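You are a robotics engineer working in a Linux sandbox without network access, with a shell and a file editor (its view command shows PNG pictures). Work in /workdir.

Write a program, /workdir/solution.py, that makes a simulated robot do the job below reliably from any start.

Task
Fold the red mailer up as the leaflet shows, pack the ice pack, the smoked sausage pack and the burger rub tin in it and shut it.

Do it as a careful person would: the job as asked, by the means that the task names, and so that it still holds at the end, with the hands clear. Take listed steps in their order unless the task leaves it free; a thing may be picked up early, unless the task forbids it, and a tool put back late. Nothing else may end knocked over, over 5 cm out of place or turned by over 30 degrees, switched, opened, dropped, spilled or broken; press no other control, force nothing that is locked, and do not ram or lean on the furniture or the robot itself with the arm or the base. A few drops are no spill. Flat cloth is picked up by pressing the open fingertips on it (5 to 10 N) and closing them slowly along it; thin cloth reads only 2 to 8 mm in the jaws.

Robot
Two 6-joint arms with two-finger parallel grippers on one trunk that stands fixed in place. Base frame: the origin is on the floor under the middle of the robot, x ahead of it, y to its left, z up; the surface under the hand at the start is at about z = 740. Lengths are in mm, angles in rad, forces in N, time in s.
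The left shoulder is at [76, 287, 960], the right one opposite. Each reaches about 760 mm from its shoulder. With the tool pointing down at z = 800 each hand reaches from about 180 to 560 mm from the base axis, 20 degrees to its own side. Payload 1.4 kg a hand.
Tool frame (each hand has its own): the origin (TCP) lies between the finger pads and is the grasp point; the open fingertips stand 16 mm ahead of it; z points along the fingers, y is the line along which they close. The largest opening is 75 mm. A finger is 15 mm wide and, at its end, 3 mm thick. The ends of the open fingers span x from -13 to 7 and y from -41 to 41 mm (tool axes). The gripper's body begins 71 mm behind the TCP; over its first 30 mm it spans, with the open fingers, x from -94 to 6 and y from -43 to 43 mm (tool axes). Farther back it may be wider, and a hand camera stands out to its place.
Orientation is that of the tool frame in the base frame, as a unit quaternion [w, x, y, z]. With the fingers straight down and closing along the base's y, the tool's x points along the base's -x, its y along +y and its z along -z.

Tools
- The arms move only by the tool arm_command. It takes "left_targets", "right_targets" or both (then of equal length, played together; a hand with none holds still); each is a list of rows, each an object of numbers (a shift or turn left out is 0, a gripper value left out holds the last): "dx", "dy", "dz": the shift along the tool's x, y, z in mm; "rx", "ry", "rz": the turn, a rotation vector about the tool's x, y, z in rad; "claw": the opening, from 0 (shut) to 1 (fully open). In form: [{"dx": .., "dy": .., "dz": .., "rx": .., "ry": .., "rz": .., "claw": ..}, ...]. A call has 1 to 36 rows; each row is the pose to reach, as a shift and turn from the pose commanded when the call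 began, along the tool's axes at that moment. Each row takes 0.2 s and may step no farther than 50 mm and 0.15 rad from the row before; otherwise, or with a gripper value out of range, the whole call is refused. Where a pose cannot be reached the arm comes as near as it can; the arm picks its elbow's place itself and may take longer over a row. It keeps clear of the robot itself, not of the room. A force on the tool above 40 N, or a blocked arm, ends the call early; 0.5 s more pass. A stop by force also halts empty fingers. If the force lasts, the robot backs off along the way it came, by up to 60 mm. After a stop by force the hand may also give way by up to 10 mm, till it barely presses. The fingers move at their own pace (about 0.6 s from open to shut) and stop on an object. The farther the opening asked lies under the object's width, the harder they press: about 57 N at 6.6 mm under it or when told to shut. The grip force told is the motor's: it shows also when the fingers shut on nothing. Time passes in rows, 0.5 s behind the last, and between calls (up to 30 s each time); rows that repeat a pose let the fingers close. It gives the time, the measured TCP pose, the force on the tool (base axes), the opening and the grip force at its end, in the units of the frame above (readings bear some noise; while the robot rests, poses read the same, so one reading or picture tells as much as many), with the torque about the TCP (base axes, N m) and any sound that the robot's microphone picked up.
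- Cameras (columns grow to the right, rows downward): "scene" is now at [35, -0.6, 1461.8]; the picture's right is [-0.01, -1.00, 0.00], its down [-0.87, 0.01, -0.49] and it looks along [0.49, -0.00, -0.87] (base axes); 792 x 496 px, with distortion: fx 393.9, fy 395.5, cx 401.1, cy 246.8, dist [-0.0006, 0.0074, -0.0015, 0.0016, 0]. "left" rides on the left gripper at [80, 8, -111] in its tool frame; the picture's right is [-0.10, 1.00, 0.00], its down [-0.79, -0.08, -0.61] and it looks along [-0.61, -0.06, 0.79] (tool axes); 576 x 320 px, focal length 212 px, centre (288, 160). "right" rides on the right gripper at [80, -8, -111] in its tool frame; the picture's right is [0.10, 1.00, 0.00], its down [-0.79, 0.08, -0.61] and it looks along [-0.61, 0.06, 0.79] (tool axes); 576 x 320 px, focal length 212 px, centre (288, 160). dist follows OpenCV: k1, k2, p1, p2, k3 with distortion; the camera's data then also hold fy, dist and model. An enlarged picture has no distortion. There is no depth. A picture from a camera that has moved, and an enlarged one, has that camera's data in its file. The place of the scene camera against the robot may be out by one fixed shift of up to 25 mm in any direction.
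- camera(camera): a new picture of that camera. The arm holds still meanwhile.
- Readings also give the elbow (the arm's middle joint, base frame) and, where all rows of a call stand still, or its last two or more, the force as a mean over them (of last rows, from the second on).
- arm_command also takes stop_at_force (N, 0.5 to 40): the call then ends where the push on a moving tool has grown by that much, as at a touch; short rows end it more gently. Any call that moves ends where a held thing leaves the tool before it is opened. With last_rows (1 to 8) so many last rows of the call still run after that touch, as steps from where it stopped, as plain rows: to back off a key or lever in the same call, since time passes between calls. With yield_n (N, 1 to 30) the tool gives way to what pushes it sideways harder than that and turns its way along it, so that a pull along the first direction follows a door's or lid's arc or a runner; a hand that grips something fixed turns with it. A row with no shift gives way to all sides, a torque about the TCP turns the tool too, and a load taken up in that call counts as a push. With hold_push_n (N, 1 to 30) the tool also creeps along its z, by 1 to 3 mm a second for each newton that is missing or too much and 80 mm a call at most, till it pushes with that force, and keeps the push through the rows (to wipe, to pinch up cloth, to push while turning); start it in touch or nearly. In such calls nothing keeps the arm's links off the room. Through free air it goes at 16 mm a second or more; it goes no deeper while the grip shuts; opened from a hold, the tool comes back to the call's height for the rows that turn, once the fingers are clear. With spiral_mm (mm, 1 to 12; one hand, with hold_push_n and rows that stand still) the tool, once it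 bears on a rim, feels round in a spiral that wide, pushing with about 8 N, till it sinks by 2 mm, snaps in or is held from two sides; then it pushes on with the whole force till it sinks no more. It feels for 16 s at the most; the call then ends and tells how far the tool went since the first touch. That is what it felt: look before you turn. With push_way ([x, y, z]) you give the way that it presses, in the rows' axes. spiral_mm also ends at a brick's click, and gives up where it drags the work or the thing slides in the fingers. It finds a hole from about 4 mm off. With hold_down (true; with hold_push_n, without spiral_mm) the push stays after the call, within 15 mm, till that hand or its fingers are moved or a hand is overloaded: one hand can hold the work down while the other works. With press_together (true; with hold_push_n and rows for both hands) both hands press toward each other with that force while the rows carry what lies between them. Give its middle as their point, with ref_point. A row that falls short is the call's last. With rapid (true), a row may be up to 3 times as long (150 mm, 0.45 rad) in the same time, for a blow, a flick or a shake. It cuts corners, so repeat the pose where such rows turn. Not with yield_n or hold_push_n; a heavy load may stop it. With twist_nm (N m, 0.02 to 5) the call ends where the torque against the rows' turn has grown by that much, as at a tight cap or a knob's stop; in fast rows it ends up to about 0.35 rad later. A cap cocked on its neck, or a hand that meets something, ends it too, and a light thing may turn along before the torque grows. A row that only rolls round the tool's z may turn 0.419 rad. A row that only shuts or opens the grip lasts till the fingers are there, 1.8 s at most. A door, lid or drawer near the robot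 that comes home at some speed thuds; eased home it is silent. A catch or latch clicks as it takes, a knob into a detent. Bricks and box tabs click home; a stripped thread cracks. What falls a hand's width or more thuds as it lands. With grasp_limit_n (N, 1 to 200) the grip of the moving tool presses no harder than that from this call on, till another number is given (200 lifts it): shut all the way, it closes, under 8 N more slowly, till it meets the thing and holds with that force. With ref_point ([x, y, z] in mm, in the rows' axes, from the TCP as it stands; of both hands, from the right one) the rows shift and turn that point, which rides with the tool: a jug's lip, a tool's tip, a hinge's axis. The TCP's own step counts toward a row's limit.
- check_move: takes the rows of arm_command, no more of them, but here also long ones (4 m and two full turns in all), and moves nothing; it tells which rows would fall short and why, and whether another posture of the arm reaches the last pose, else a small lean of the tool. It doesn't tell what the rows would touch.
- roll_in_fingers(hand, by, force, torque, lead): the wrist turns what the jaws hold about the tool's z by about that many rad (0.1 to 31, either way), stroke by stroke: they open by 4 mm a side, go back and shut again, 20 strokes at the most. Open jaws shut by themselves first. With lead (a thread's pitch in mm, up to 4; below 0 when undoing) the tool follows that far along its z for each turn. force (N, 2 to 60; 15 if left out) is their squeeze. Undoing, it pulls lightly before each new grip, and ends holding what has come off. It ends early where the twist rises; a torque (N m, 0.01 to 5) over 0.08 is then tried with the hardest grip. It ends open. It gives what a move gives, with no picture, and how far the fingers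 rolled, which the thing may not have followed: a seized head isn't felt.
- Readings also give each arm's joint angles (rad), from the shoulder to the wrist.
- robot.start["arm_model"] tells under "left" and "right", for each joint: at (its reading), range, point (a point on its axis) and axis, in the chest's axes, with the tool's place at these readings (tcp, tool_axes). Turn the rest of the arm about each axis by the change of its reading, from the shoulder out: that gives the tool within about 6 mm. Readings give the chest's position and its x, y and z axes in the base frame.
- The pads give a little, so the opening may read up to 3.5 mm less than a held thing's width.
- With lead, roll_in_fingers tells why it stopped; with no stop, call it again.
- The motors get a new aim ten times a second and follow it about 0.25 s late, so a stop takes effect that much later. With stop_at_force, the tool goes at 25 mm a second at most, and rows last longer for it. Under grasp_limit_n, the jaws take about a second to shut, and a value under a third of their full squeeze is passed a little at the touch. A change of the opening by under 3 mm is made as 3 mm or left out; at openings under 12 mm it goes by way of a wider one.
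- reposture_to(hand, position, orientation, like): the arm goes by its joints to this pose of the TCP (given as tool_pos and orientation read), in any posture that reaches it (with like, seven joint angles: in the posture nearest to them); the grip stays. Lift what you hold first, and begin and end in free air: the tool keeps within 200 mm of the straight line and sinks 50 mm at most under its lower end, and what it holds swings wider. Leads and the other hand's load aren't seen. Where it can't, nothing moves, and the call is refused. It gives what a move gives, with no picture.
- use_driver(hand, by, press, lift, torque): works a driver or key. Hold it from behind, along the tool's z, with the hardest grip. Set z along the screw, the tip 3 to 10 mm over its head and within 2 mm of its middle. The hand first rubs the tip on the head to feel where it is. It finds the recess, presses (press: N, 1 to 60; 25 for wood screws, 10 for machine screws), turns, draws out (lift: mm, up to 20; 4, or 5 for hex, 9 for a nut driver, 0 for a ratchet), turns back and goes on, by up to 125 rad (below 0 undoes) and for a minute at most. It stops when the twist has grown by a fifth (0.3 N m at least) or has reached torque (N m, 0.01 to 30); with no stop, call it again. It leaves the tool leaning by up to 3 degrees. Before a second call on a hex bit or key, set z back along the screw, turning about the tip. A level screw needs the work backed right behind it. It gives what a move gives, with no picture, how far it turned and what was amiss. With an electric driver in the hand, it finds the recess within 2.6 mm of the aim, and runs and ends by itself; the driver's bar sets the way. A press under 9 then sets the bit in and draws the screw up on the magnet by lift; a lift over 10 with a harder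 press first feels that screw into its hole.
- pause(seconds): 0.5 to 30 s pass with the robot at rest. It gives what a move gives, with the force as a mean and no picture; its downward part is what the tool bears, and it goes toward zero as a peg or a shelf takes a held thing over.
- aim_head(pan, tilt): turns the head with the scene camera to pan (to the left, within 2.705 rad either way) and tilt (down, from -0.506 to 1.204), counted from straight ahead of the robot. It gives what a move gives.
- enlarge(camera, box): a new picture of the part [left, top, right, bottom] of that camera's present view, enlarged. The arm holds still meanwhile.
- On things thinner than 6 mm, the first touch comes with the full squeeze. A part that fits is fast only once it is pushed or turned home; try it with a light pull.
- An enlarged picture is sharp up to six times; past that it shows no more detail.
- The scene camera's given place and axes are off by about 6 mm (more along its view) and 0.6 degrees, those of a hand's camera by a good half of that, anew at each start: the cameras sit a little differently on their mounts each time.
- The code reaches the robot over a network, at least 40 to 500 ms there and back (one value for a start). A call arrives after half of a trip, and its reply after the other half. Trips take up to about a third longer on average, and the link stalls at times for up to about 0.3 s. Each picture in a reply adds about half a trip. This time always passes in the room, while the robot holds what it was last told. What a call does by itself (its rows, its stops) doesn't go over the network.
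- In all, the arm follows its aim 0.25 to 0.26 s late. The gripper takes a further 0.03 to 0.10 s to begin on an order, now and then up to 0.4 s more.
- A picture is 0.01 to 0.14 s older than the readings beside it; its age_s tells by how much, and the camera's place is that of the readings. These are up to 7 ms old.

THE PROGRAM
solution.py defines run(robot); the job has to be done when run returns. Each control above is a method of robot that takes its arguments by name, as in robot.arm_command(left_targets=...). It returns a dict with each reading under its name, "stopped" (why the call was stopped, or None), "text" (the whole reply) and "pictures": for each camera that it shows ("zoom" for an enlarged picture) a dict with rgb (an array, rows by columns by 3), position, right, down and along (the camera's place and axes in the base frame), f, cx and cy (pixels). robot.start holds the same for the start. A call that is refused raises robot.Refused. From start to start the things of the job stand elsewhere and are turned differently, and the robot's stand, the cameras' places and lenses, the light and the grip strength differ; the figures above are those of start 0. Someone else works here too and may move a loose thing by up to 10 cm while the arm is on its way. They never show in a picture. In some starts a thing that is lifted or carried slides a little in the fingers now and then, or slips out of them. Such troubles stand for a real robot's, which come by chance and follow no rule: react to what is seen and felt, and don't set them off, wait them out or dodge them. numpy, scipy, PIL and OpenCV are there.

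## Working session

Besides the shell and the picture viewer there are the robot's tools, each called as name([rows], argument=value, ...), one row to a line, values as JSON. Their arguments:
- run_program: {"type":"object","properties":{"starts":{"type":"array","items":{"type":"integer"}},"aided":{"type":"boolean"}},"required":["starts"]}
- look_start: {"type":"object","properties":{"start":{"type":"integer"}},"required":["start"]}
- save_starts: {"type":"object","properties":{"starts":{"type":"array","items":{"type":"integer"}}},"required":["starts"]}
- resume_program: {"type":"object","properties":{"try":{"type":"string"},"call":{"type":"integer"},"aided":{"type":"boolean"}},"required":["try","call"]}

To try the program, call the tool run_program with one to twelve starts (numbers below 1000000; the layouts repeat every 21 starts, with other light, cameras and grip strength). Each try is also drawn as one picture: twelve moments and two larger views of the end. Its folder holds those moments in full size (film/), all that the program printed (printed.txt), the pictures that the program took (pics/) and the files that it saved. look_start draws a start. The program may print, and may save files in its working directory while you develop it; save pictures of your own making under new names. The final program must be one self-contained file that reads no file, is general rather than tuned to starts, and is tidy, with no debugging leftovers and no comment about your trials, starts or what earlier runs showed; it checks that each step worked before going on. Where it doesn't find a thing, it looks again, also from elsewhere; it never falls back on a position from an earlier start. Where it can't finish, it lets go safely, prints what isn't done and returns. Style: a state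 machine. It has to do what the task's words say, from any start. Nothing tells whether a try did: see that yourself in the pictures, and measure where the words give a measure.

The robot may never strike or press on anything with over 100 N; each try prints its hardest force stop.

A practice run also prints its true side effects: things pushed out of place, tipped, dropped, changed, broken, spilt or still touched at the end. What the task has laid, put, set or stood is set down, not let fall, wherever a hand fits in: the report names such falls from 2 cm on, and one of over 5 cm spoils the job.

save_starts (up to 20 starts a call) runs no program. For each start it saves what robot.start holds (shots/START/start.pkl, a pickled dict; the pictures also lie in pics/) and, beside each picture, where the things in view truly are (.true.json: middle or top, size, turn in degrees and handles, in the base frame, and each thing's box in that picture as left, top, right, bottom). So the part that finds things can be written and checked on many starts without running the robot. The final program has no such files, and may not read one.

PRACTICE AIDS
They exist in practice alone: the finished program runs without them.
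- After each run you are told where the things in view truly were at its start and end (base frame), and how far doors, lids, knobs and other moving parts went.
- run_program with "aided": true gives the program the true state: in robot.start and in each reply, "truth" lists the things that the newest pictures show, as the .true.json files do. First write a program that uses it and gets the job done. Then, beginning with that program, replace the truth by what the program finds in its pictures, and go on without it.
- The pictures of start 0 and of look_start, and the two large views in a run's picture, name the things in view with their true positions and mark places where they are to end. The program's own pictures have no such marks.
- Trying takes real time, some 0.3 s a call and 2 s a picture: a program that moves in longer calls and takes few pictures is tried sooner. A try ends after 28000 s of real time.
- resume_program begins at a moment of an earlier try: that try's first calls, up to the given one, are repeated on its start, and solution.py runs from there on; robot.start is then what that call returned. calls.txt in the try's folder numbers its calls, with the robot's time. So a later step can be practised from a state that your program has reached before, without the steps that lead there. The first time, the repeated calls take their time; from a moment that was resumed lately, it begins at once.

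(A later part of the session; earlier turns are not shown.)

```bash
cd /workdir; sed -n 340,660p src/g_job.py
```

```text
        self.right.move(hold, step=15)
        self.right.jaws(0, 4, grasp_limit_n=200)
        self.right.move(FRONT_SWING.gripped(90, 42, 0, -UP * 16), step=10)
        self.right.note("holds")
        self.left.let_go(30, 70, 14)
        self.left.move(Spot((-20, 230, 130), rx(-45) @ rz(-45) @ DOWN, width=0), step=45)
        self.carry(self.right, SIDE_WORK, 8)
        self.right.move(FRONT_SWING.gripped(90, 42, 0, -UP * 16), step=10)
        return self.right.holds(CARD)

    def clamp(self):
        """The left hand takes over: its palm keeps the front ear down, and its jaws shut on both ears."""
        def behind(angle, force):
            R = rz(np.interp(angle, (40, 90), (24, 0))) @ rx(-56) @ DOWN
            return Spot(on_back(angle, 212, 68), R, HEEL, 0, force * vec(-sind(angle), 0, cosd(angle)))

        holder, pusher = self.left, self.right
        spot = Spot((20, 105, 4), STRADDLE, HEEL, 45)
        holder.move(spot.but((-10, 25, 115)), spot.but((-5, 0, 75)), step=30)
        holder.settle()
        holder.move(spot.but(UP * 12), step=15)
        holder.move(spot.but(width=30), spot.but(width=30, force=-UP * 20, lever=PALM), step=8, rest=1)
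        holder.note("palm", HEEL)
        pusher.let_go(30, 70, 14)
        angle = self.look({"back": (self.mailer.angles["back"], 6)})["back"]
        start = behind(angle - 14, 0)
        pusher.move(Spot((-20, 230, 160), rx(-45) @ rz(-45) @ DOWN, width=0), start.but((0, 130, 25)), step=45)
        pusher.move(start, step=30)
        pusher.note("behind")
        pusher.sweep(lambda a: behind(a, 0.3 + a / 90), [[angle, 80], [93]], 18)
        holder.jaws(0, 5, grasp_limit_n=200)
        holder.note("clamped", HEEL)
        pusher.move(behind(82, 0), behind(82, 0).but(V * 150), step=25)
        return self.look({"back": (88, 10), "right wing": (pusher.angle("wing"), 8)})["back"] > 82

    # ---- the side walls

    def flatten_wing(self, hand):
        """A wing that stands forward would be in the side wall's way."""
        if hand.angle("wing") < 3:
            return True
        spot = Spot((66, 140, 145), ry(-56) @ DOWN, TIP, 0)
        hand.move(spot.but((-45, 75, 20), R=rz(45) @ rx(-50) @ DOWN), spot.but((-35, 0, 0)), step=40)
        hand.move(spot, spot.but(U * 20, force=U * 1.5), step=10, rest=15)
        hand.note("flat")
        hand.move(spot.but((-25, 0, 0)), spot.but((-60, 90, -20), R=ry(-40) @ DOWN), step=30)
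        return self.look({hand.part("wing"): (2, 8)})[hand.part("wing")] < 6

    def look_at_side(self, hand, outer, inner):
        hand.move(Spot((-12, 330, 130), ry(-15) @ DOWN), step=45)
        self.look({hand.part("outer"): outer, hand.part("inner"): inner, hand.part("top"): (4, 2)})
        return hand.angle("outer"), hand.angle("top") + hand.angle("inner")

    def lift_side(self, hand):
        hand.stroke(INNER_FLAT, sum(map(hand.angle, ("outer", "top", "inner"))), 42, 16, 9)
        return sum(self.look_at_side(hand, (1, 2), (18, 12))) > 18

    def raise_side(self, hand):
        angle = hand.angle("top") + hand.angle("inner")
        r = hand.grab(INNER, angle, angle - 48)
        if not hand.holds(CARD):
            hand.let_go(60, 60)
            self.look_at_side(hand, (3, 8), (25, 20))
            return False

        def held(outer, inner, force):
            return Spot(on_side(outer, inner, r, INNER.hinge[0]), INNER.R(inner - 90), HEEL, 0, force)

        hand.move(held(0, 80, -UP * 2), held(0, 100, -UP * 2), step=12, rest=10)
        hand.note("bent")
        hand.sweep(lambda a: held(a, 116, side_normal(a) * (0.3 + a / 40)), [[15, 30, 45], [60, 75], [88]], 12, tries=2)
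        hand.wait(15)
        hand.note("swung")
        hand.move(held(75, 105, side_normal(75)), held(52, 105, UP * 0), step=12, rest=1)
        hand.let_go(50, 45)
        outer, inner = self.look_at_side(hand, (52, 14), (47, 14))
        return outer > 40 and inner > 30

    def roll_side(self, hand):
        outer = hand.angle("outer")
        inner = outer + hand.angle("top") + hand.angle("inner")

        def pushing(outer, inner, force, gap=0):
            return Spot(on_side(outer, inner, 40, 12) - side_normal(inner) * (2 + gap), STRADDLE, vec(6, -37.5, 16), 75,
                        force * side_normal(inner))

        start = pushing(outer, inner, 0, 12)
        hand.move(start.but((-20, 40, 40)), start, step=30)
        for outer, inner, force in ((75, 130, 1), (85, 150, 2), (88, 170, 3), (88, 190, 3), (88, 210, 3), (88, 225, 3)):
            hand.move(pushing(outer, inner, force), step=10, rest=1)
            hand.note("roll", vec(6, -37.5, 16))
        for width, v, z in ((52, 103, 32), (40, 104, 22), (28, 104.7, 18)):
            hand.move(Spot((20, v, z), STRADDLE, HEEL, width, -UP * 2), step=8, rest=2, grasp_limit_n=60)
            hand.note("squeeze", HEEL)
        for width in (18, 13, 9):
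            hand.jaws(width, 3, grasp_limit_n=14)
            hand.note("squeeze", HEEL)
        return hand.width() < 30

    def press_sides(self, hands, force, side=0.0):
        goals = {hand.name: hand.goal(Spot((-32, 104.7, 73), PRESSING, PALM, None, -UP * force + V * side)) for hand in hands}
        self.body.move(8, 4, **goals)
        for hand in hands:
            hand.note("press %d %d %s" % (force, side, self.body.robot.tab(hand.name)), PALM)

    def lock_side(self, hand):
        clicks = self.body.clicks
        for force in (4, 14, 22, 26, 30, 30, 30):
            if self.body.clicks < clicks + 2:
                self.press_sides([hand], force)
        self.press_sides([hand], 20)
        self.mailer.angles.update({hand.part("outer"): 90, hand.part("top"): 79, hand.part("inner"): 100})
        return True

    def lock_both(self):
        for side in (0, 2, -2, 4, -4):
            for force in (4, 20, 30, 30):
                if self.body.clicks < 4:
                    self.press_sides(self.hands, force, side)
        return True

    def unclamp(self, hand):
        hand.let_go(45, 0)
        hand.move(Spot((-10, 105, 85), STRADDLE, HEEL), Spot((-20, 200, 100), ry(-25) @ DOWN), step=25)
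        self.body.resync(hand.name)
        self.look_at_side(hand, (1, 2), (hand.angle("inner"), 6))
        return True

    def leave_sides(self):
        for hand in (self.left, self.right):
            hand.let_go(40, 0)
            hand.move(Spot((-10, 105, 85), STRADDLE, HEEL), Spot((-20, 230, 110), ry(-25) @ DOWN), step=25)
            hand.park(75)
        self.look({"front": (89, 3), "back": (89, 3)}, 2)
        return self.body.clicks >= 4

    # ---- packing

    def in_box(self, item):
        """The pose of a thing in the mailer's frame, if it shows there."""
        middle = self.mailer.pose([0, 0, CARD + item.height * self.items.index(item)])
        pose = item.search(self.body.scene(middle + rectangle(260, 320)), self.sight.table_colour, middle, (45, 70), 0.6)
        self.right.note("inbox %s %.2f %s" % (item.name[:3], item.score, pose and self.mailer.pose.inv()(pose.p).round()))
        return pose and self.mailer.pose.inv() * pose

    def pack(self, item):
        self.look()
        if not self.sight.find(item):
            return False
        hand = self.hand_for(item)
        item.pose, grip = self.choose_grip(hand, item.pose, PACKING_LEANS)
        if grip is None:
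            self.set_aside(item, lambda outline: overlap(outline, self.mailer.pose(rectangle(300, 500))))
            return False

        def held(u, v, z, tilt, turn=90):
            return self.mailer.pose * Pose([u, v * SIDE[hand.name], z], ry(-tilt) @ rz(-turn * SIDE[hand.name])) * grip

        floor = CARD + item.height * self.items.index(item)
        way = [held(-10, 220, 95, 15), held(0, 0, 95, 20), held(4, 0, floor + 25, 12)]
        if self.pick(hand, item, grip):
            via = [held(20, 370, 45, 0, 0)] if item.pose.R[1, 0] * SIDE[hand.name] > 0.3 else []
            hand.move(*via, held(0, 300, 50, 5, 75), step=25)
            if hand.holds(item.width):
                hand.move(*way[:2], step=25)
            if hand.holds(item.width):
                hand.move(way[2], step=15)
                self.put(hand, item, held(3, 0, floor + 4, 9))
                hand.move(*way[::-1], step=25)
        hand.jaws(75)
        hand.park()
        self.look()
        return self.in_box(item) is not None

    # ---- the lid

    def tuck(self):
        crease = panel_pose("lid", self.mailer.angles)([264.2, 35, CARD / 2]) - UP * CARD / 2
        return Flap(crease, U, 61.5, rx(-38) @ ACROSS)

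    def on_tuck(self, lid, fold, r, torques, R, at, width=0):
        """A fingertip on the tuck's outside, pushing so as to bend the lid's and the tuck's crease with these torques."""
        frame = panel_pose("tuck", {"back": self.mailer.angles["back"], "lid": lid, "tuck": fold})
        across = torques[1] / r
        along = (torques[1] - torques[0] + across * 129.3 * cosd(fold)) / (129.3 * sind(fold))
        return Spot(frame([264.2 + r, 35, 0]), R, at, width, frame.R @ vec(-along, 0, across))

    def fold_tuck(self):
        hand, tuck, angles = self.right, self.tuck(), self.mailer.angles
        slope = angles["back"] + angles["lid"] + angles["tuck"]
        hold = tuck.gripped(slope + 6, 43, 60)
        hand.move(hold.drawn_back(45).but(V * 90, R=tuck.R(15)), hold.drawn_back(40), step=40)
        hand.move(hold, step=15)
        hand.jaws(0, 6, grasp_limit_n=40)
        hand.note("tuck held")
        hand.move(*[tuck.gripped(a, 43, 0, U * 1.2) for a in (110, 130, 150, 166)], step=12, rest=5)
        hand.note("tuck bent")

        def pressing(fold, torque=240, lid=6, width=70):
            return self.on_tuck(lid, fold, 45, (15 * lid, torque), tuck.R(60), HEEL + V * width / 2, width)

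        hand.move(pressing(72, width=14).but(R=tuck.R(72)), pressing(76), step=10)
        hand.note("tuck open", HEEL + V * 35)
        for fold in (88, 100, 112, 124, 136):
            hand.move(pressing(fold, lid=min(6, (115 - fold) / 5)), step=10, rest=1)
            hand.note("tuck", HEEL + V * 35)
        hand.wait(15)
        hand.note("tuck", HEEL + V * 35)
        hand.move(pressing(115, 140, 0), pressing(95, 60, 0), pressing(70, 0, 0), step=12)
        hand.move(pressing(70, 0, 0).but((-20, 120, 10)), step=30)
        hand.park(0)
        return self.look({"tuck": (80, 25), "lid": (1, 4.5)})["tuck"] > 72

    def hold_front(self, hand):
        self.look()
        hold = FRONT_LOW.gripped(90, 47, 30)
        hand.move(hold.but((0, 150, 70)), hold.but(UP * 40), step=40)
        hand.move(hold, step=15)
        hand.jaws(0, 4, grasp_limit_n=200)
        self.carry(hand, SIDE_WORK, 10)
        hand.move(FRONT_LOW.gripped(90, 47, 0, -UP * 16), step=10)
        hand.note("holds")
        return hand.holds(CARD)

    def release(self, hand):
        hand.let_go(24, 0)
        hand.move(FRONT_LOW.gripped(90, 92, 24), FRONT_LOW.gripped(90, 110, 24).but(V * 150, R=rx(-40) @ rz(-45) @ DOWN), step=30)
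        hand.park(0)
        return True

    def wing(self, lid, fold):
        return panel_pose("left wing", {"back": self.mailer.angles["back"], "lid": lid, "left wing": fold})

    def turn_wing(self, hand):
        """Take a wing by its faces and turn it in."""
        def held(fold, width=0):
            frame = self.wing(self.mailer.angles["lid"], fold)
            return Spot(frame([194, 136, CARD / 2]), frame.R @ WING_GRIP, HEEL, width)

        start = held(hand.angle("wing"), 50)
        hand.move(start.drawn_back(55), step=45)
        hand.move(start, step=15)
        hand.jaws(0, 6, grasp_limit_n=40)
        hand.note("wing held", HEEL)
        hand.move(*map(held, (20, 40, 60, 74, 86)), step=12, rest=12)
        hand.note("wing bent", HEEL)
        hand.move(held(70), held(50), step=12)
        hand.jaws(30)
        hand.move(held(50, 30).drawn_back(50), step=20)
        return self.look({hand.part("wing"): (45, 20), "lid": (self.mailer.angles["lid"], 4.5)})[hand.part("wing")] > 35

    def press_wing(self, hand):
        """Push a wing round till it lies on the lid, so that it stays in."""
        def pressing(fold, push, gap=0):
            frame = self.wing(self.mailer.angles["lid"] + np.interp(fold, (50, 70, 90, 130), (0, 3, 0, -5)), fold)
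            return Spot(frame([181, 141, -gap]), rz(np.interp(fold, (50, 170), (12, 58))) @ rx(-62) @ DOWN, HEEL, 0,
                        frame.R @ UP * push)

        start = pressing(hand.angle("wing"), 0, 14)
        hand.move(start.but((-35, 50, 10), R=rz(5) @ rx(-45) @ DOWN), start.but(V * 40), start, step=35)
        for leg in (((50, 0), (68, 1.6), (86, 3.2)), ((105, 3.6), (125, 3.6)), ((145, 3.8), (160, 4.2)), ((172, 5),)):
            hand.move(*[pressing(*at) for at in leg], step=10, rest=1)
            hand.note("wing", HEEL)
        hand.wait(15)
        hand.note("wing", HEEL)
        clear = pressing(85, 0, 10)
        hand.move(pressing(140, 2), pressing(105, 0), clear, clear.but((-10, 90, 30)), step=20)
        return self.look({hand.part("wing"): (92, 25), "lid": (self.mailer.angles["lid"], 4.5)})[hand.part("wing")] > 88

    def on_lid(self, lid, torque, gap=0):
        """The open fingers on the lid. While it is steep, their sloping edges press its top both forward and down."""
        frame = panel_pose("lid", {"back": self.mailer.angles["back"], "lid": lid})
        slope = lid + self.mailer.angles["back"] - 90
        lean = np.interp(slope, (25, 40, 65, 85), (50, 40, 22, 6))
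        R = ry(-lean) @ DOWN
        if slope < lean:
            return Spot(frame([265.6, 35, 0]) - R[:, 0] * gap, R, HEEL - UP * 28, 50, R[:, 0] * torque / 130 / cosd(lean - slope))
        return Spot(frame([237.6, 35, -gap]), R, HEEL, 50, frame.R @ UP * torque / 103)

    def lower_lid(self):
        hand = self.right
        start = self.on_lid(self.mailer.angles["lid"], 0, 25)
        hand.move(start.but((0, 130, 0)), start, step=40)
        for lid, torque in ((0, 0), (6, 130), (13, 240), (20, 240), (28, 240), (36, 240), (44, 240), (52, 240)):
            spot = self.on_lid(lid, torque)
            hand.move(spot, step=8, rest=1)
            hand.note("lower", spot.at)
        return self.look({"lid": (47, 14)}, 1.5)["lid"] > 38

    def shut(self):
        pusher, guide, back = self.right, self.left, self.mailer.angles["back"]

        def on_tuck(lid, fold, r, torque, gap=0):
            frame = panel_pose("tuck", {"back": back, "lid": lid, "tuck": fold})
            return Spot(frame([264.2 + r, 55, -3 - gap]), rz(22) @ rx(-50) @ ACROSS, HEEL, 0, frame.R @ UP * torque / r)

        start = on_tuck(52, self.mailer.angles["tuck"], 46, 0, 15)
        guide.move(start.but((-10, 120, 30)), start, step=35)
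        for lid, fold, r, torque in ((52, 100, 46, 60), (53, 115, 46, 115), (58, 117, 44, 120), (63, 117, 40, 120), (67, 116, 34, 120), (71, 114, 28, 110)):
            self.body.move(6, 1, **{pusher.name: pusher.goal(self.on_lid(lid, 240)), guide.name: guide.goal(on_tuck(lid, fold, r, torque))})
            guide.note("guide", HEEL), pusher.note("lid", HEEL)
        away = on_tuck(71, 90, 26, 0)
        guide.move(away, away.but((-15, 0, 5)), step=8)
        guide.note("away", HEEL)
        guide.move(away.but((-20, 150, 60)), step=30)
        return self.look({"lid": (72, 10), "tuck": (100, 12)}, 1.5)["lid"] > 60

    def press_home(self):
        pusher, guide, back = self.right, self.left, self.mailer.angles["back"]
        for lid, torque in ((166, 300), (172, 300), (177, 300), (180, 500), (181, 1000), (182, 1800), (182, 2600)):
            pusher.move(self.on_lid(lid - back, torque), step=6, rest=2)
            pusher.note("lid", HEEL)
        pusher.wait(20)
        pusher.move(self.on_lid(180 - back, 0), self.on_lid(180 - back, 0, 25), step=8, rest=3)
        pusher.note("off")
        pusher.move(self.on_lid(180 - back, 0, 70), step=15)
        pusher.park()
        guide.park()
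        self.body.robot.pause(seconds=5)
        return self.look({"lid": (88, 14), "tuck": (89, 8)}, 1.5)["lid"] > 85
```

```bash
cd /workdir; cat dev/h2.py dev/stages.py dev/dry2.py tools/mk2.sh tools/last.sh dev/chk.py dev/coll.py dev/leaf.py dev/d1.py dev/off2.py dev/items.py dev/vfit.py
```

```text
import json, pickle, time, traceback, base64, zlib, sys
np.set_printoptions(precision=1, suppress=True, linewidth=220)
LOG = open('log.txt', 'w')
def say(*a): print(*a, file=LOG, flush=True)
TN={'front':'front wall','back':'back wall','lid':'lid','tuck':'tuck flap'}
for _h in HANDS: TN.update({_h+' front ear':_h+' front ear',_h+' back ear':_h+' back ear',_h+' outer':_h+' outer wall',_h+' top':_h+' wall top',_h+' inner':_h+' inner wall',_h+' wing':_h+' lid wing'})
def short(n): return ''.join(w[0].upper() for w in n.split()[:-1])+n.split()[-1]
class Spy:
    def __init__(s, robot):
        s._r = robot; s.start = robot.start; s.Refused = robot.Refused; s.T = {}; s.n = 0; s.clock = 0; s.new={}; s.said={}; s.note(robot.start)
    def note(s, r):
        if r.get('truth'): s.new = {t['name'].replace('red mailer ', ''): t for t in r['truth']}; s.T.update(s.new)
        s.clock = r.get('clock', s.clock)
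    def __getattr__(s, name):
        f = getattr(s._r, name)
        def g(**k):
            s.n += 1; r = f(**k); s.note(r)
            if r.get('stopped'): say('  STOP', s.n, r['stopped'])
            extra = [l for l in r['text'].split('\n') if 'sound' in l or 'heard' in l or 'of reach' in l]
            if extra: say('  TEXT', s.n, extra)
            return r
        return g
    def angles(s): return {k:s.T[t]['now'] for k,t in TN.items() if t in s.T}
    def box(s): m=s.T['red mailer']; return Pose([*m['centre'][:2],740],rz(m['yaw']+90))
    def changes(s):
        if 'red mailer' not in s.T: return ''
        m=s.T['red mailer']; now={short(k):round(v) for k,v in s.angles().items()}; out=[]
            if abs(v-s.said.get(k,0))>=2: out.append('%s=%d'%(k,v)); s.said[k]=v
        p=np.array([*m['centre'],m['yaw']+90,m.get('tilt') or 0])
        if np.abs(p-s.said.get('@',0)).max()>=1.5: out.append('@%d,%d,%d,%d t%d'%tuple(p)); s.said['@']=p
        for k in ('ice pack','smoked sausage pack','burger rub tin'):
            if k in s.T:
                t=s.T[k]; p=np.array([*t['centre'],t['yaw'],t.get('tilt') or 0])
                if np.abs(p-s.said.get(k,0)).max()>=2.5: out.append(k[:3]+'@%d,%d,%d,%d t%d'%tuple(p)); s.said[k]=p
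        return ' '.join(out)
def save(name, view): cv2.imwrite(name + '.jpg', view.rgb[..., ::-1], [cv2.IMWRITE_JPEG_QUALITY, 92])
def plain(o,seen=None):
    if isinstance(o,dict): return {k:plain(v) for k,v in o.items() if k not in('robot','pictures','truth') and not (k in('body','mailer') and 'mirror' in o)}
    if isinstance(o,(list,tuple)): return type(o)(plain(v) for v in o)
    if isinstance(o,View): return {'__c':'View',**plain(dict(o.__dict__,rgb=np.zeros_like(o.rgb) if o.rgb is not None else None))}
    if type(o).__name__ in globals() and hasattr(o,'__dict__'): return {'__c':type(o).__name__,**plain(o.__dict__)}
    return o
def unplain(o):
    if isinstance(o,dict):
        d={k:unplain(v) for k,v in o.items() if k!='__c'}
        if '__c' not in o: return d
        c=globals()[o['__c']]; r=c.__new__(c); r.__dict__.update(d); return r
    if isinstance(o,(list,tuple)): return type(o)(unplain(v) for v in o)
    return o
def fmt(v): return ','.join('%.0f'%a for a in v)
def hand_note(s,tag,at=TIP):
    b=s.body; M=s.mirror; g=M@s.mailer.pose.inv()(s.aimed()(M@at)); p=s.place(at)
    say(b.robot.n,s.name[0],tag,'at',fmt(p),'err',fmt(p-g),'F',fmt(M@s.mailer.pose.R.T@b.reading[s.name+'_wrist_force']),'w%.0f/%.0f'%(s.width(),b.reading[s.name+'_grasp_force']),'|',b.robot.changes())
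Hand.note=hand_note
def true_look(s,hand=None,*a,**k):
    r=s.robot; m=s.mailer
    v=s.body.scene(m.pose([[-150,-260,0],[-150,260,0],[200,260,0],[200,-260,0],[70,0,270]])); save('%03d_scene'%r.n,v); n=r.n
    m.angles.update(r.angles()); true=s.off*r.box()
    pickle.dump((plain(v.pose),v.f,v.centre,plain(true),m.angles,r.T['red mailer'],{h:(plain(s.body.pose(h)),s.body.width(h)) for h in HANDS}),open('%03d_scene.pkl'%n,'wb'))
    if abs(r.T['red mailer'].get('tilt') or 0)<4: m.pose=true
    say(n,'look',r.changes())
Job.look=true_look
def true_item(s,item):
    t=s.robot.T[item.name]; item.pose=s.off*Pose([*t['centre'][:2],t['foot_top_z'][0]],rz(t['yaw']))
Job.look_for=true_item
def quick(s):
    b=s.body
    b.move(45,left=s.left.parking,right=s.right.parking)
    b.robot.aim_head(pan=0.,tilt=1.08)
    v=b.scene(); box,sc=search_blank(v)
    v=b.scene(box(EDGE_POINTS)); cam,cov,cnt=fit_blank(v,box)
    turn=logm(cam.R@v.pose.R.T)[2]; fix=Pose(v.pose.p*[1,1,0],rz(-np.degrees(turn)))*Pose(-cam.p*[1,1,0],np.eye(3))
    box,cam=fix*box,fix*cam
    b.head_shift=cam.p-v.pose.p; b.head_turn=v.pose.R.T@cam.R; b.whole.pose=cam
    for h in HANDS:
        b.arm[h].terms=np.array(TERMS[h]); b.goal[h].pose=b.arm[h].true_pose(b.posture[h],b.command[h])
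    s.mailer.pose=box; s.off=box*s.robot.box().inv()
Job.quick=quick
def run(robot):
    try:
        if RESUME:
            d=pickle.loads(zlib.decompress(base64.b64decode(RESUME))); j=unplain(d['x']); j.robot=j.body.robot=Spy(robot); j.robot.n=d['n']; j.robot.T=d['T']; j.robot.changes()
            for h in (j.left,j.right): h.body,h.mailer=j.body,j.mailer
            j.body.__dict__.setdefault('clicks',0); j.body.__dict__.setdefault('adrift',set()); j.__dict__.setdefault('items',make_items())
        else: j=Job(Spy(robot)); j.stage=0
        while j.stage<len(STAGES):
            name,*a=STAGES[j.stage].split(); getattr(j,name)(*[getattr(j,h) for h in a]); j.stage+=1
            pickle.dump({'x':plain(j),'n':j.robot.n,'T':j.robot.T},open('ck%d.pk'%j.stage,'wb')); say('==',name,'ck',j.stage,'call',j.robot.n,'t',j.robot.clock)
    except Exception: say([l.strip()[-40:] for l in traceback.format_exc().split('\n') if 'line' in l][1:4],traceback.format_exc().split('\n')[-2][:400])
STAGES='quick,lift_front,grip_front,carry,crease_back,first_ear,raise_back,second_ear,lift_side right,change_hands,left_ears,lift_side left,clamp,flatten_wing right,raise_side right,roll_side right,lock_side right,unclamp left,raise_side left,roll_side left,lock_side left,leave_sides,pack,hold_front left,fold_tuck,turn_wing right,press_wing right,release left,hold_front right,turn_wing left,press_wing left,release right,lower_lid,shut,press_home'.split(',')
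# offline dry run: python3 dev/dry2.py "x y yaw" first last [extra files]
import sys,pickle,glob,os
os.chdir('/tmp'); W='/workdir/'
for f in sorted(glob.glob(W+'src/*.py'))+[W+'dev/h2.py',W+'dev/stages.py',W+'dev/coll.py',W+'dev/chk.py']+[W+a for a in sys.argv[4:]]: exec(compile(open(f).read(),f[9:],'exec'))
RAD=np.array([45,45,45,40,30,14,12,15,8,7,8,5,5.])
START=pickle.load(open(W+'shots/5/start.pkl','rb'))
class Dummy:
    n=0;clock=0;T={};start=START
    def __getattr__(s,k): return lambda **a: {'text':''}
_B=Body
class Body(_B):
    def __init__(s,r):
        _B.__init__(s,r); s.worst={}; s.rows=0; s.calls=0
    def pose(s,h): return s.goal[h].pose if hasattr(s,'goal') else _B.pose(s,h)
    def joints(s,h): return s.posture[h] if hasattr(s,'goal') else _B.joints(s,h)
    def width(s,h): return s.goal[h].width if hasattr(s,'goal') else 75
    def note(s,k,v,info):
        if v<s.worst.get(k,(1e9,))[0]: s.worst[k]=(v,info)
    def send(s,rows,o):
        n=len(next(iter(rows.values()))); s.rows+=n; s.calls+=1; s.reading=dict(s.reading,text='heard: click',stopped=None)
        for i in range(n):
            for h,r in rows.items(): s.command[h],s.posture[h],s.goal[h]=r[i]
            C={h:caps(s.arm[h],s.posture[h],s.goal[h].width/75) for h in HANDS}
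            d=segdist(C['left'],C['right'])-RAD[:,None]-RAD; k=d.argmin(); s.note('arms',d.min(),NAMES[k//13]+'/'+NAMES[k%13])
            for h in rows:
                a,q=s.arm[h],s.posture[h]; lim=a.limits.copy(); lim[2,0]=np.radians(25)
                m=np.degrees(np.minimum(q-lim[:,0],lim[:,1]-q)); s.note('joint',m.min(),h[0]+str(m.argmin()+1))
                P=C[h][2:,0,None]+(C[h][2:,1]-C[h][2:,0])[:,None]*np.linspace(0,1,5)[:,None]
                d=np.hypot(np.maximum(P[...,0]-165,0),np.maximum(np.abs(P[...,2]-833)-36,0)).min(1)-RAD[2:]; s.note('body',d.min(),h[0]+NAMES[2+d.argmin()])
                G=caps(a,a.ik(s.goal[h].pose,q,False)[0],s.goal[h].width/75); d=G[:9,:,2].min(1)-RAD[:9]-740; s.note('table',d.min(),h[0]+NAMES[d.argmin()])
                y=s.goal[h].width/2+24; d=s.goal[h].pose(np.array([[a_,b_*y,c_] for a_,c_ in((6,-60),(-95,-55),(-55,-35)) for b_ in(1,-1)]))[:,2].min()-740; s.note('table',d,h[0]+'knuckle')
                if WATCH:
                    s.note('armlid',arm_clear(a,q,J.mailer.pose,J.mailer.angles),h[0])
                    for nme,(d,part) in clear(J.mailer.pose.inv()*s.goal[h].pose,s.goal[h].width,J.mailer.angles).items():
                        if nme!='table' and any(w in nme for w in WATCH): s.note(short(nme),d,h[0]+part)
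        return True
WATCH=os.environ.get('WATCH','').split(',') if os.environ.get('WATCH') else []
def rep(tag):
    b=J.body; lim={'arms':30,'body':10,'joint':6,'table':15}
    t=' '.join('%s=%d(%s)%s'%(k,v,i,'!!' if v<lim.get(k,0) else '') for k,(v,i) in b.worst.items() if v<lim.get(k,0)+12)
    if t: print('  ',tag,t)
    b.worst={}
Hand.note=lambda s,tag,*a: rep(s.name[0]+' '+tag)
Job.look=lambda s,*a,**k: rep('look')
AFTER={'lift_front':{'front':22},'grip_front':{'front':70},'crease_back':{'back':24,'front':88},'raise_back':{'back':58,'right wing':18},'first_ear':{'right front ear':86},'second_ear':{'right back ear':86,'back':57},'clamp':{'back':90},'left_ears':{'left back ear':86,'left front ear':86}}
for h in HANDS: AFTER['lift_side '+h]={h+' inner':22}; AFTER['raise_side '+h]={h+' inner':50,h+' outer':53}; AFTER['lock_side '+h]={h+' inner':95,h+' outer':90,h+' top':85}; AFTER['turn_wing '+h]={h+' wing':47}; AFTER['press_wing '+h]={h+' wing':98}
AFTER['flatten_wing right']={'right wing':0}; AFTER['fold_tuck']={'tuck':74}; AFTER['lower_lid']={'lid':50}; AFTER['shut']={'lid':76,'tuck':100}; AFTER['fold_wings']={'left wing':50,'right wing':50}
IT={'ice pack':(523,-243,84),'smoked sausage pack':(309,390,0),'burger rub tin':(394,-354,-58)}
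Job.look_for=lambda s,i: setattr(i,'pose',Pose([*IT[i.name][:2],740],rz(IT[i.name][2])))
if os.environ.get("LEAF"): exec(open(W+"dev/leaf.py").read())
for pose in sys.argv[1].split(','):
    bx,by,ba=map(float,pose.split()); J=Job(Dummy()); J.mailer.pose=Pose([bx,by,740],rz(ba)); J.body.move(45,left=J.left.parking,right=J.right.parking); J.body.worst={}; print('box',pose)
    for i,st in enumerate(STAGES[:int(sys.argv[3])]):
        if i>=int(sys.argv[2]):
            name,*a=st.split(); r0=J.body.rows
            try: getattr(J,name)(*[getattr(J,h) for h in a]); rep('end'); print(i,st,J.body.rows-r0)
            except OutOfReach as e: print('  FAIL',st,e,[l.strip()[-40:] for l in traceback.format_exc().split('\n') if 'src/' in l][:2]); break
        J.mailer.angles.update(AFTER.get(st,{}))
#!/bin/bash
# mk2.sh [-r RUN STAGE] "stage,stage,..." files...
cd /workdir; R="RESUME=None"
if [ "$1" = -r ]; then R=$(python3 -c "
import glob,base64,zlib,pickle,sys
f=glob.glob('runs/%03d_*/ck$3.pk'%$2)[0]; d=open(f,'rb').read(); print(f,'call',pickle.loads(d)['n'],file=sys.stderr); print('RESUME=',repr(base64.b64encode(zlib.compress(d))))"); shift 3; fi
N=$1; shift
(cat $(ls src/*.py | LC_ALL=C sort) dev/h2.py dev/stages.py "$@"; echo "STAGES=STAGES[:$N]"; echo "$R") > solution.py; python3 -m py_compile solution.py
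#!/bin/bash
cd /workdir; d=$(ls -d runs/* | tail -1); cat $d/log.txt; python3 tools/mont.py ${1:-4} ${2:-440} $d/[0-9]*.jpg
# clearance of the hand against the folded blank (box frame)
def _hand_cloud(w):
    P=[];N=[]
    def add(n,p): P.append(p); N.extend([n]*len(p))
    g=lambda *a: np.stack(np.meshgrid(*a,indexing='ij'),-1).reshape(-1,len(a))
    for sy,nm in((1,'+'),(-1,'-')):
        for z in np.arange(16,-61,-3.):
            x0=np.interp(-z,[-16,35,50,60],[-6,-55,-95,-95]); th=np.interp(-z,[-16,12,55],[3,7,24]); xs=np.r_[np.arange(x0,6,3.),6]
            add(('tip' if z>8 else 'fin')+nm,np.array([(x_,sy*(w/2+t),z) for x_ in xs for t in (0,th/2,th)]))
    add('plate',g(np.linspace(-95,6,20),np.linspace(-43,43,17),[-60,-67,-74,-81,-88]))
    a=np.linspace(0,6.28,24)
    add('motor',np.array([(-45+32*np.cos(t),32*np.sin(t),z) for t in a for z in np.arange(-88,-235,-7.)]))
    add('cam',g(np.linspace(68,98,5),np.linspace(-22,22,6),np.linspace(-131,-101,5))); add('cam',g(np.linspace(-10,70,12),[-10,10],[-124,-110]))
    return np.vstack(P),np.array(N)
_HC={}
def clear(pose,w,angles,skip=(),near=25):
    """pose in the box frame -> {panel: (distance, part)}"""
    k=round(w)
    if k not in _HC: _HC[k]=_hand_cloud(k)
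    P,N=_HC[k]; W=pose(P); out={}
    i=W[:,2].argmin(); out['table']=(W[i,2],N[i])
    for n,pn in PANELS.items():
        if n in skip: continue
        pp=panel_pose(n,angles)
        if abs(pp.R[2,2]-1)<1e-3 and pp.p[2]<1: continue
        L=pp.inv()(W); m=np.abs(L[:,2]-1.4)<near+2
        if not m.any(): continue
        L=L[m]; A=pn.outline[:,:2]; B=np.roll(A,-1,0); d=B-A; r=L[:,None,:2]-A
        t=np.clip((r*d).sum(2)/((d*d).sum(1)+1e-9),0,1); e=np.linalg.norm(r-t[...,None]*d,axis=2).min(1)
        cross=((A[:,1]>L[:,None,1])!=(B[:,1]>L[:,None,1]))&(L[:,None,0]<A[:,0]+(L[:,None,1]-A[:,1])*d[:,0]/(d[:,1]+1e-12)); ins=cross.sum(1)%2==1
        h=np.abs(L[:,2]-1.4); D=np.where(ins,h,np.hypot(e,h))-1.4
        D=np.where(ins&(h<2.6)&(np.char.find(N[m],'tip')<0),-e,D)
        i=D.argmin()
        if D[i]<near: out[n]=(D[i],N[m][i])
    return out
def short(n): return ''.join(w[0].upper() for w in n.split()[:-1])+n.split()[-1]
def show(c,near=15): return ' '.join('%s=%d(%s)'%(short(n),d,p) for n,(d,p) in sorted(c.items(),key=lambda t:t[1][0]) if d<near)
def arm_cloud(arm,q):
    C=caps(arm,q,0); a=unit(C[3,1]-C[3,0]); e1=unit(np.cross(a,[.01,.02,1])); e2=np.cross(a,e1); t=np.linspace(0,6.283,16)[:,None]
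    B=np.vstack([C[3,0]+a*s_+29*(e1*np.cos(t)+e2*np.sin(t)) for s_ in np.arange(30,91,6.)])
    P=np.vstack([a+(b-a)*np.linspace(0,1,12)[:,None] for a,b in C[1:3]])
    return np.vstack([P,B]),np.r_[np.repeat([42,42],12),np.full(len(B),3)]
def arm_clear(arm,q,box,angles,names=('lid','tuck','left wing','right wing')):
    P,R=arm_cloud(arm,q); W=box.inv()(P); out=1e9
    for n in names:
        L=panel_pose(n,angles).inv()(W); A=PANELS[n].outline[:,:2]; d=np.roll(A,-1,0)-A; r=L[:,None,:2]-A
        t=np.clip((r*d).sum(2)/((d*d).sum(1)+1e-9),0,1); e=np.linalg.norm(r-t[...,None]*d,axis=2).min(1)
        ins=np.array([cv2.pointPolygonTest(A.astype('f4'),(float(a),float(b)),False)>0 for a,b in L[:,:2]])
        out=min(out,(np.hypot(np.where(ins,0,e),L[:,2])-R).min())
        if (ins&(R==3)&(np.abs(L[:,2])<4)).any(): out=min(out,L[ins&(R==3),2].min()-3,-3) if L[ins&(R==3),2].mean()>0 else min(out,-L[ins&(R==3),2].max()-3)
    return out
# capsule model of the robot (offline design aid)
def segdist(A,B):
    """A (n,2,3), B (m,2,3) -> (n,m)"""
    p=A[:,None,0]; d1=A[:,None,1]-p; q=B[None,:,0]; d2=B[None,:,1]-q; r=p-q
    a=(d1*d1).sum(-1)+1e-9; e=(d2*d2).sum(-1)+1e-9; f=(d2*r).sum(-1); c=(d1*r).sum(-1); b=(d1*d2).sum(-1)
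    s=np.clip((b*f-c*e)/(a*e-b*b+1e-6),0,1); t=np.clip((b*s+f)/e,0,1); s=np.clip((b*t-c)/a,0,1)
    return np.linalg.norm(r+d1*s[...,None]-d2*t[...,None],axis=-1)
NAMES=['upper','fore','wrist','j5','motor','plateA','plateB','cam','stalk','fing+','fing-','back+','back-']
def caps(arm,q,w):
    T,ax,P=arm.chain(q); y=w*37.5
    j5=P[4]+ax[4]*((T([-45,0,-170])-P[4])@ax[4])
    C=[(P[1],P[2]),(P[2],P[3]),(P[3],P[4]),(j5,j5+ax[4]*SIDE[arm.name]*60)]
    C+=[T(np.array(s,float)) for s in [((-45,0,-100),(-45,0,-170)),((-80,-30,-75),(-80,30,-75)),((-10,-30,-75),(-10,30,-75)),((83,0,-116),(83,0,-116)),((0,0,-117),(70,0,-117)),
       ((0,y+2,10),(-5,y+12,-55)),((0,-y-2,10),(-5,-y-12,-55)),((0,y+2,10),(-80,y+12,-55)),((0,-y-2,10),(-80,-y-12,-55))]]
    return np.array(C)
LEAF={14:(626,395,-105),18:(590,462,-83),7:(620,483,-107),8:(688,397,-102),16:(673,453,-73)}
def leaf_dist(K,l):
    F=Pose([l[0],l[1],740],rz(l[2]+90))*Pose([-96,0,0],ry(-63))
    P=F.inv()(K[:,0,None]+(K[:,1]-K[:,0])[:,None]*np.linspace(0,1,8)[:,None])
    d=np.linalg.norm(P-np.clip(P,[0,-210,-3],[297,210,0]),axis=-1).min(1)-RAD; return d.min(),NAMES[d.argmin()]
_send0=Body.send
def _send(s,rows,o):
    if 'left' in rows:
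        for _,q,g in rows['left']:
            K=caps(s.arm['left'],s.arm['left'].ik(g.pose,q,False)[0],g.width/75)
            for k,l in LEAF.items(): d,n=leaf_dist(K,l); s.note('L%d'%k,d-25,n)
    _send0(s,rows,o)
Body.send=_send
exec(open('/workdir/dev/off2.py').read())
def unpk(t): return View(cv2.imdecode(t[0],1),t[1],t[2],Pose(t[3],t[4]))
def datas():
    for f in sorted(glob.glob(W+'runs/*/data.pkl')): yield int(f.split('start')[1].split('/')[0]),pickle.load(open(f,'rb'))
import sys,pickle,glob,os
W='/workdir/'; _cwd=os.getcwd(); os.chdir('/tmp')
for f in sorted(glob.glob(W+'src/*.py'))+[W+'dev/h2.py',W+'dev/coll.py',W+'dev/chk.py']: exec(compile(open(f).read(),f[9:],'exec'))
os.chdir(_cwd)
START=pickle.load(open(W+'shots/5/start.pkl','rb')); ARMS={h:Arm(h,START) for h in HANDS}
def load(f):
    d=unplain(pickle.load(open(f[:-4]+'.pkl','rb'))); v=View(cv2.imread(f[:-4]+'.jpg')[...,::-1].copy(),d[1],d[2],d[0])
    return v,d[3],d[4],d[6]
def line(im,v,P,c,closed=False): cv2.polylines(im,[np.round(v.project(np.asarray(P,float))*8).astype('i4')],closed,c,1,cv2.LINE_AA,3)
import json,glob
def layout(s):
    T={}
    for f in glob.glob('/workdir/shots/%d/pics/*.true.json'%s):
        d=json.load(open(f))
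        for t in (d if isinstance(d,list) else d.get('things',d)):
            if 'red mailer ' not in t['name']: T[t['name']]=t
    return T
exec(open('/workdir/dev/off2.py').read())
import time
def draw(v,state,fit=None,z=1):
    im=cv2.resize(v.rgb,None,fx=z,fy=z,interpolation=cv2.INTER_CUBIC); w=View(im,v.f*z,v.centre*z,v.pose)
    for o in Shape(state).outlines: line(im,w,o,(255,255,0),True)
    if fit:
        for p in fit.edges(state,2)[1]: cv2.circle(im,tuple(np.round((p+.5)*z-.5).astype(int)),1,(0,255,255),-1)
    return im[...,::-1]
if __name__=='__main__':
  rng=np.random.default_rng(0); ims=[]
  for f in sum([sorted(glob.glob(W+'runs/%s*_scene.jpg'%p)) for p in sys.argv[1:]],[]):
    v,box,ang,hands=load(f); true=np.r_[box.p[:2],box.yaw(),[ang[c] for c in CREASES]]
    spread=np.r_[6,6,2,np.full(16,3.)]; loose=[3+k for k in range(16) if true[3+k]>5]
    loose=list(rng.permutation(loose)[:3]); spread[loose]=14
    guess=true+rng.normal(size=19)*spread*.6
    col=np.median(v.rgb[-40:-10,300:500].reshape(-1,3),0)*1.1
    t=time.time(); F=MailerFit(v,col); x,sd=F.fit(guess,spread); e=x-true
    print(f[14:17],f[-13:-10],'%.1fs'%(time.time()-t),'pose %.1f,%.1f,%.1f'%tuple(e[:3]),'ag%.2f'%F.agreement(x),' '.join('%s%s %d%+.0f~%.0f'%('*'*(3+k in loose),short(c),true[3+k],e[3+k],sd[3+k]) for k,c in enumerate(CREASES) if abs(e[3+k])>2.5 and (sd[3+k]<1.5 or 3+k in loose)))
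    ims.append(draw(v,x,F))
  ims=ims[:6]; ims+=[0*ims[0]]*(-len(ims)%2); cv2.imwrite('/tmp/a.png',np.vstack([np.hstack(ims[i:i+2]) for i in range(0,len(ims),2)]))
```

```bash
cd /workdir; cat dev/data1.py; cat dev/g_job_run56.bak | grep -n "tab" | head; grep -rn "def tab" dev/*.py | head; ls runs | tail -12; ls runs/057_start0 runs/056_*| head -60
```

```text
SURVEY = ((370, 240, 820, 5, -45, -85), (320, 200, 870, -30, -15, -125), (340, 0, 870, -45, -50, -115),
          (430, 60, 840, -50, -45, -65), (330, 110, 890, -35, -15, -30), (290, 110, 840, -30, -35, 55),
          (370, 40, 830, -50, 20, 45), (440, 20, 840, 5, -10, 20), (310, 210, 870, 20, -45, 35),
          (380, 80, 900, -10, -10, -40), (460, 30, 900, -25, 20, -120))
def pk(v): return (cv2.imencode('.png',v.rgb)[1],v.f,v.centre,v.pose.p,v.pose.R)
def data(s):
    b=s.body; r=b.robot; D={}
    for h in (s.left,s.right):
        try: h.move(Goal(h.parking,75),step=45)
        except OutOfReach as e: say('park',h.name,str(e)[:200]); raise
    r.aim_head(pan=0.,tilt=1.08)
    v=b.scene(); D['whole']=pk(v); box,sc=search_blank(v)
    v=b.scene(box(EDGE_POINTS)); D['zoom']=pk(v); cam,cov,cnt=fit_blank(v,box)
    turn=logm(cam.R@v.pose.R.T)[2]; fix=Pose(v.pose.p*[1,1,0],rz(-np.degrees(turn)))*Pose(-cam.p*[1,1,0],np.eye(3))
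    box,cam=fix*box,fix*cam
    b.head_shift=cam.p-v.pose.p; b.head_turn=v.pose.R.T@cam.R; b.whole.pose=cam
    s.mailer.pose=box; s.off=box*r.box().inv(); D['T0']=dict(r.T); say('blank',box.p,'%.1f %.2f'%(box.yaw(),sc),cnt,list(r.T)[-5:])
    for it in s.items:
        if it.name in r.T:
            c=s.off(r.T[it.name]['centre']); D[it.name]=pk(b.scene(c+[[120,120,0],[-120,120,0],[120,-120,0],[-120,-120,0]]))
    for hand in (s.left,s.right):
        h=hand.name; arm=b.arm[h]; M=hand.mirror; D[h]=[]; cs=[]
        for x,y,z,a1,a2,a3 in SURVEY:
            try: hand.move(Goal(Pose(M@vec(x,y,z),M@ry(a1)@rx(a2)@rz(a3)@DOWN@M),75),step=45,rest=1)
            except OutOfReach as e: say('skip',h,x,y,str(e)[:200]); continue
            v=b.hand_view(h); cam,cov,cnt=fit_blank(v,box); cs.append(cnt); rd=b.read(h)
            D[h].append((pk(v),b.joints(h),(rd.p,rd.R),(v.mount.p,v.mount.R)))
            if cnt>50: arm.sightings.append((b.joints(h),rd,v.mount,cam,cov)); b.recalibrate(h)
        say(h,cs,r.changes()); hand.move(Goal(Pose(M@vec(350,250,950),ry(-12)@DOWN),75),hand.parking,step=45)
    D['whole2']=pk(b.scene()); D['T']=r.T; D['start']={k:v for k,v in r.start.items() if k!='pictures'}
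    pickle.dump(D,open('data.pkl','wb'))
Job.data=data
STAGES=['data']
055_start5
056_start5
057_start1
057_start11
057_start13
057_start14
057_start16
057_start18
057_start2
057_start3
057_start7
057_start8
runs/056_start5:
599_scene.jpg
599_scene.pkl
614_scene.jpg
614_scene.pkl
647_scene.jpg
647_scene.pkl
662_scene.jpg
662_scene.pkl
691_scene.jpg
691_scene.pkl
710_scene.jpg
710_scene.pkl
735_scene.jpg
735_scene.pkl
737_scene.jpg
737_scene.pkl
calls.txt
ck26.pk
ck27.pk
ck28.pk
ck29.pk
ck30.pk
ck31.pk
ck32.pk
ck33.pk
ck34.pk
ck35.pk
film
film.png
log.txt
pics
printed.txt
solution.pyls: cannot access 'runs/057_start0': No such file or directory
```

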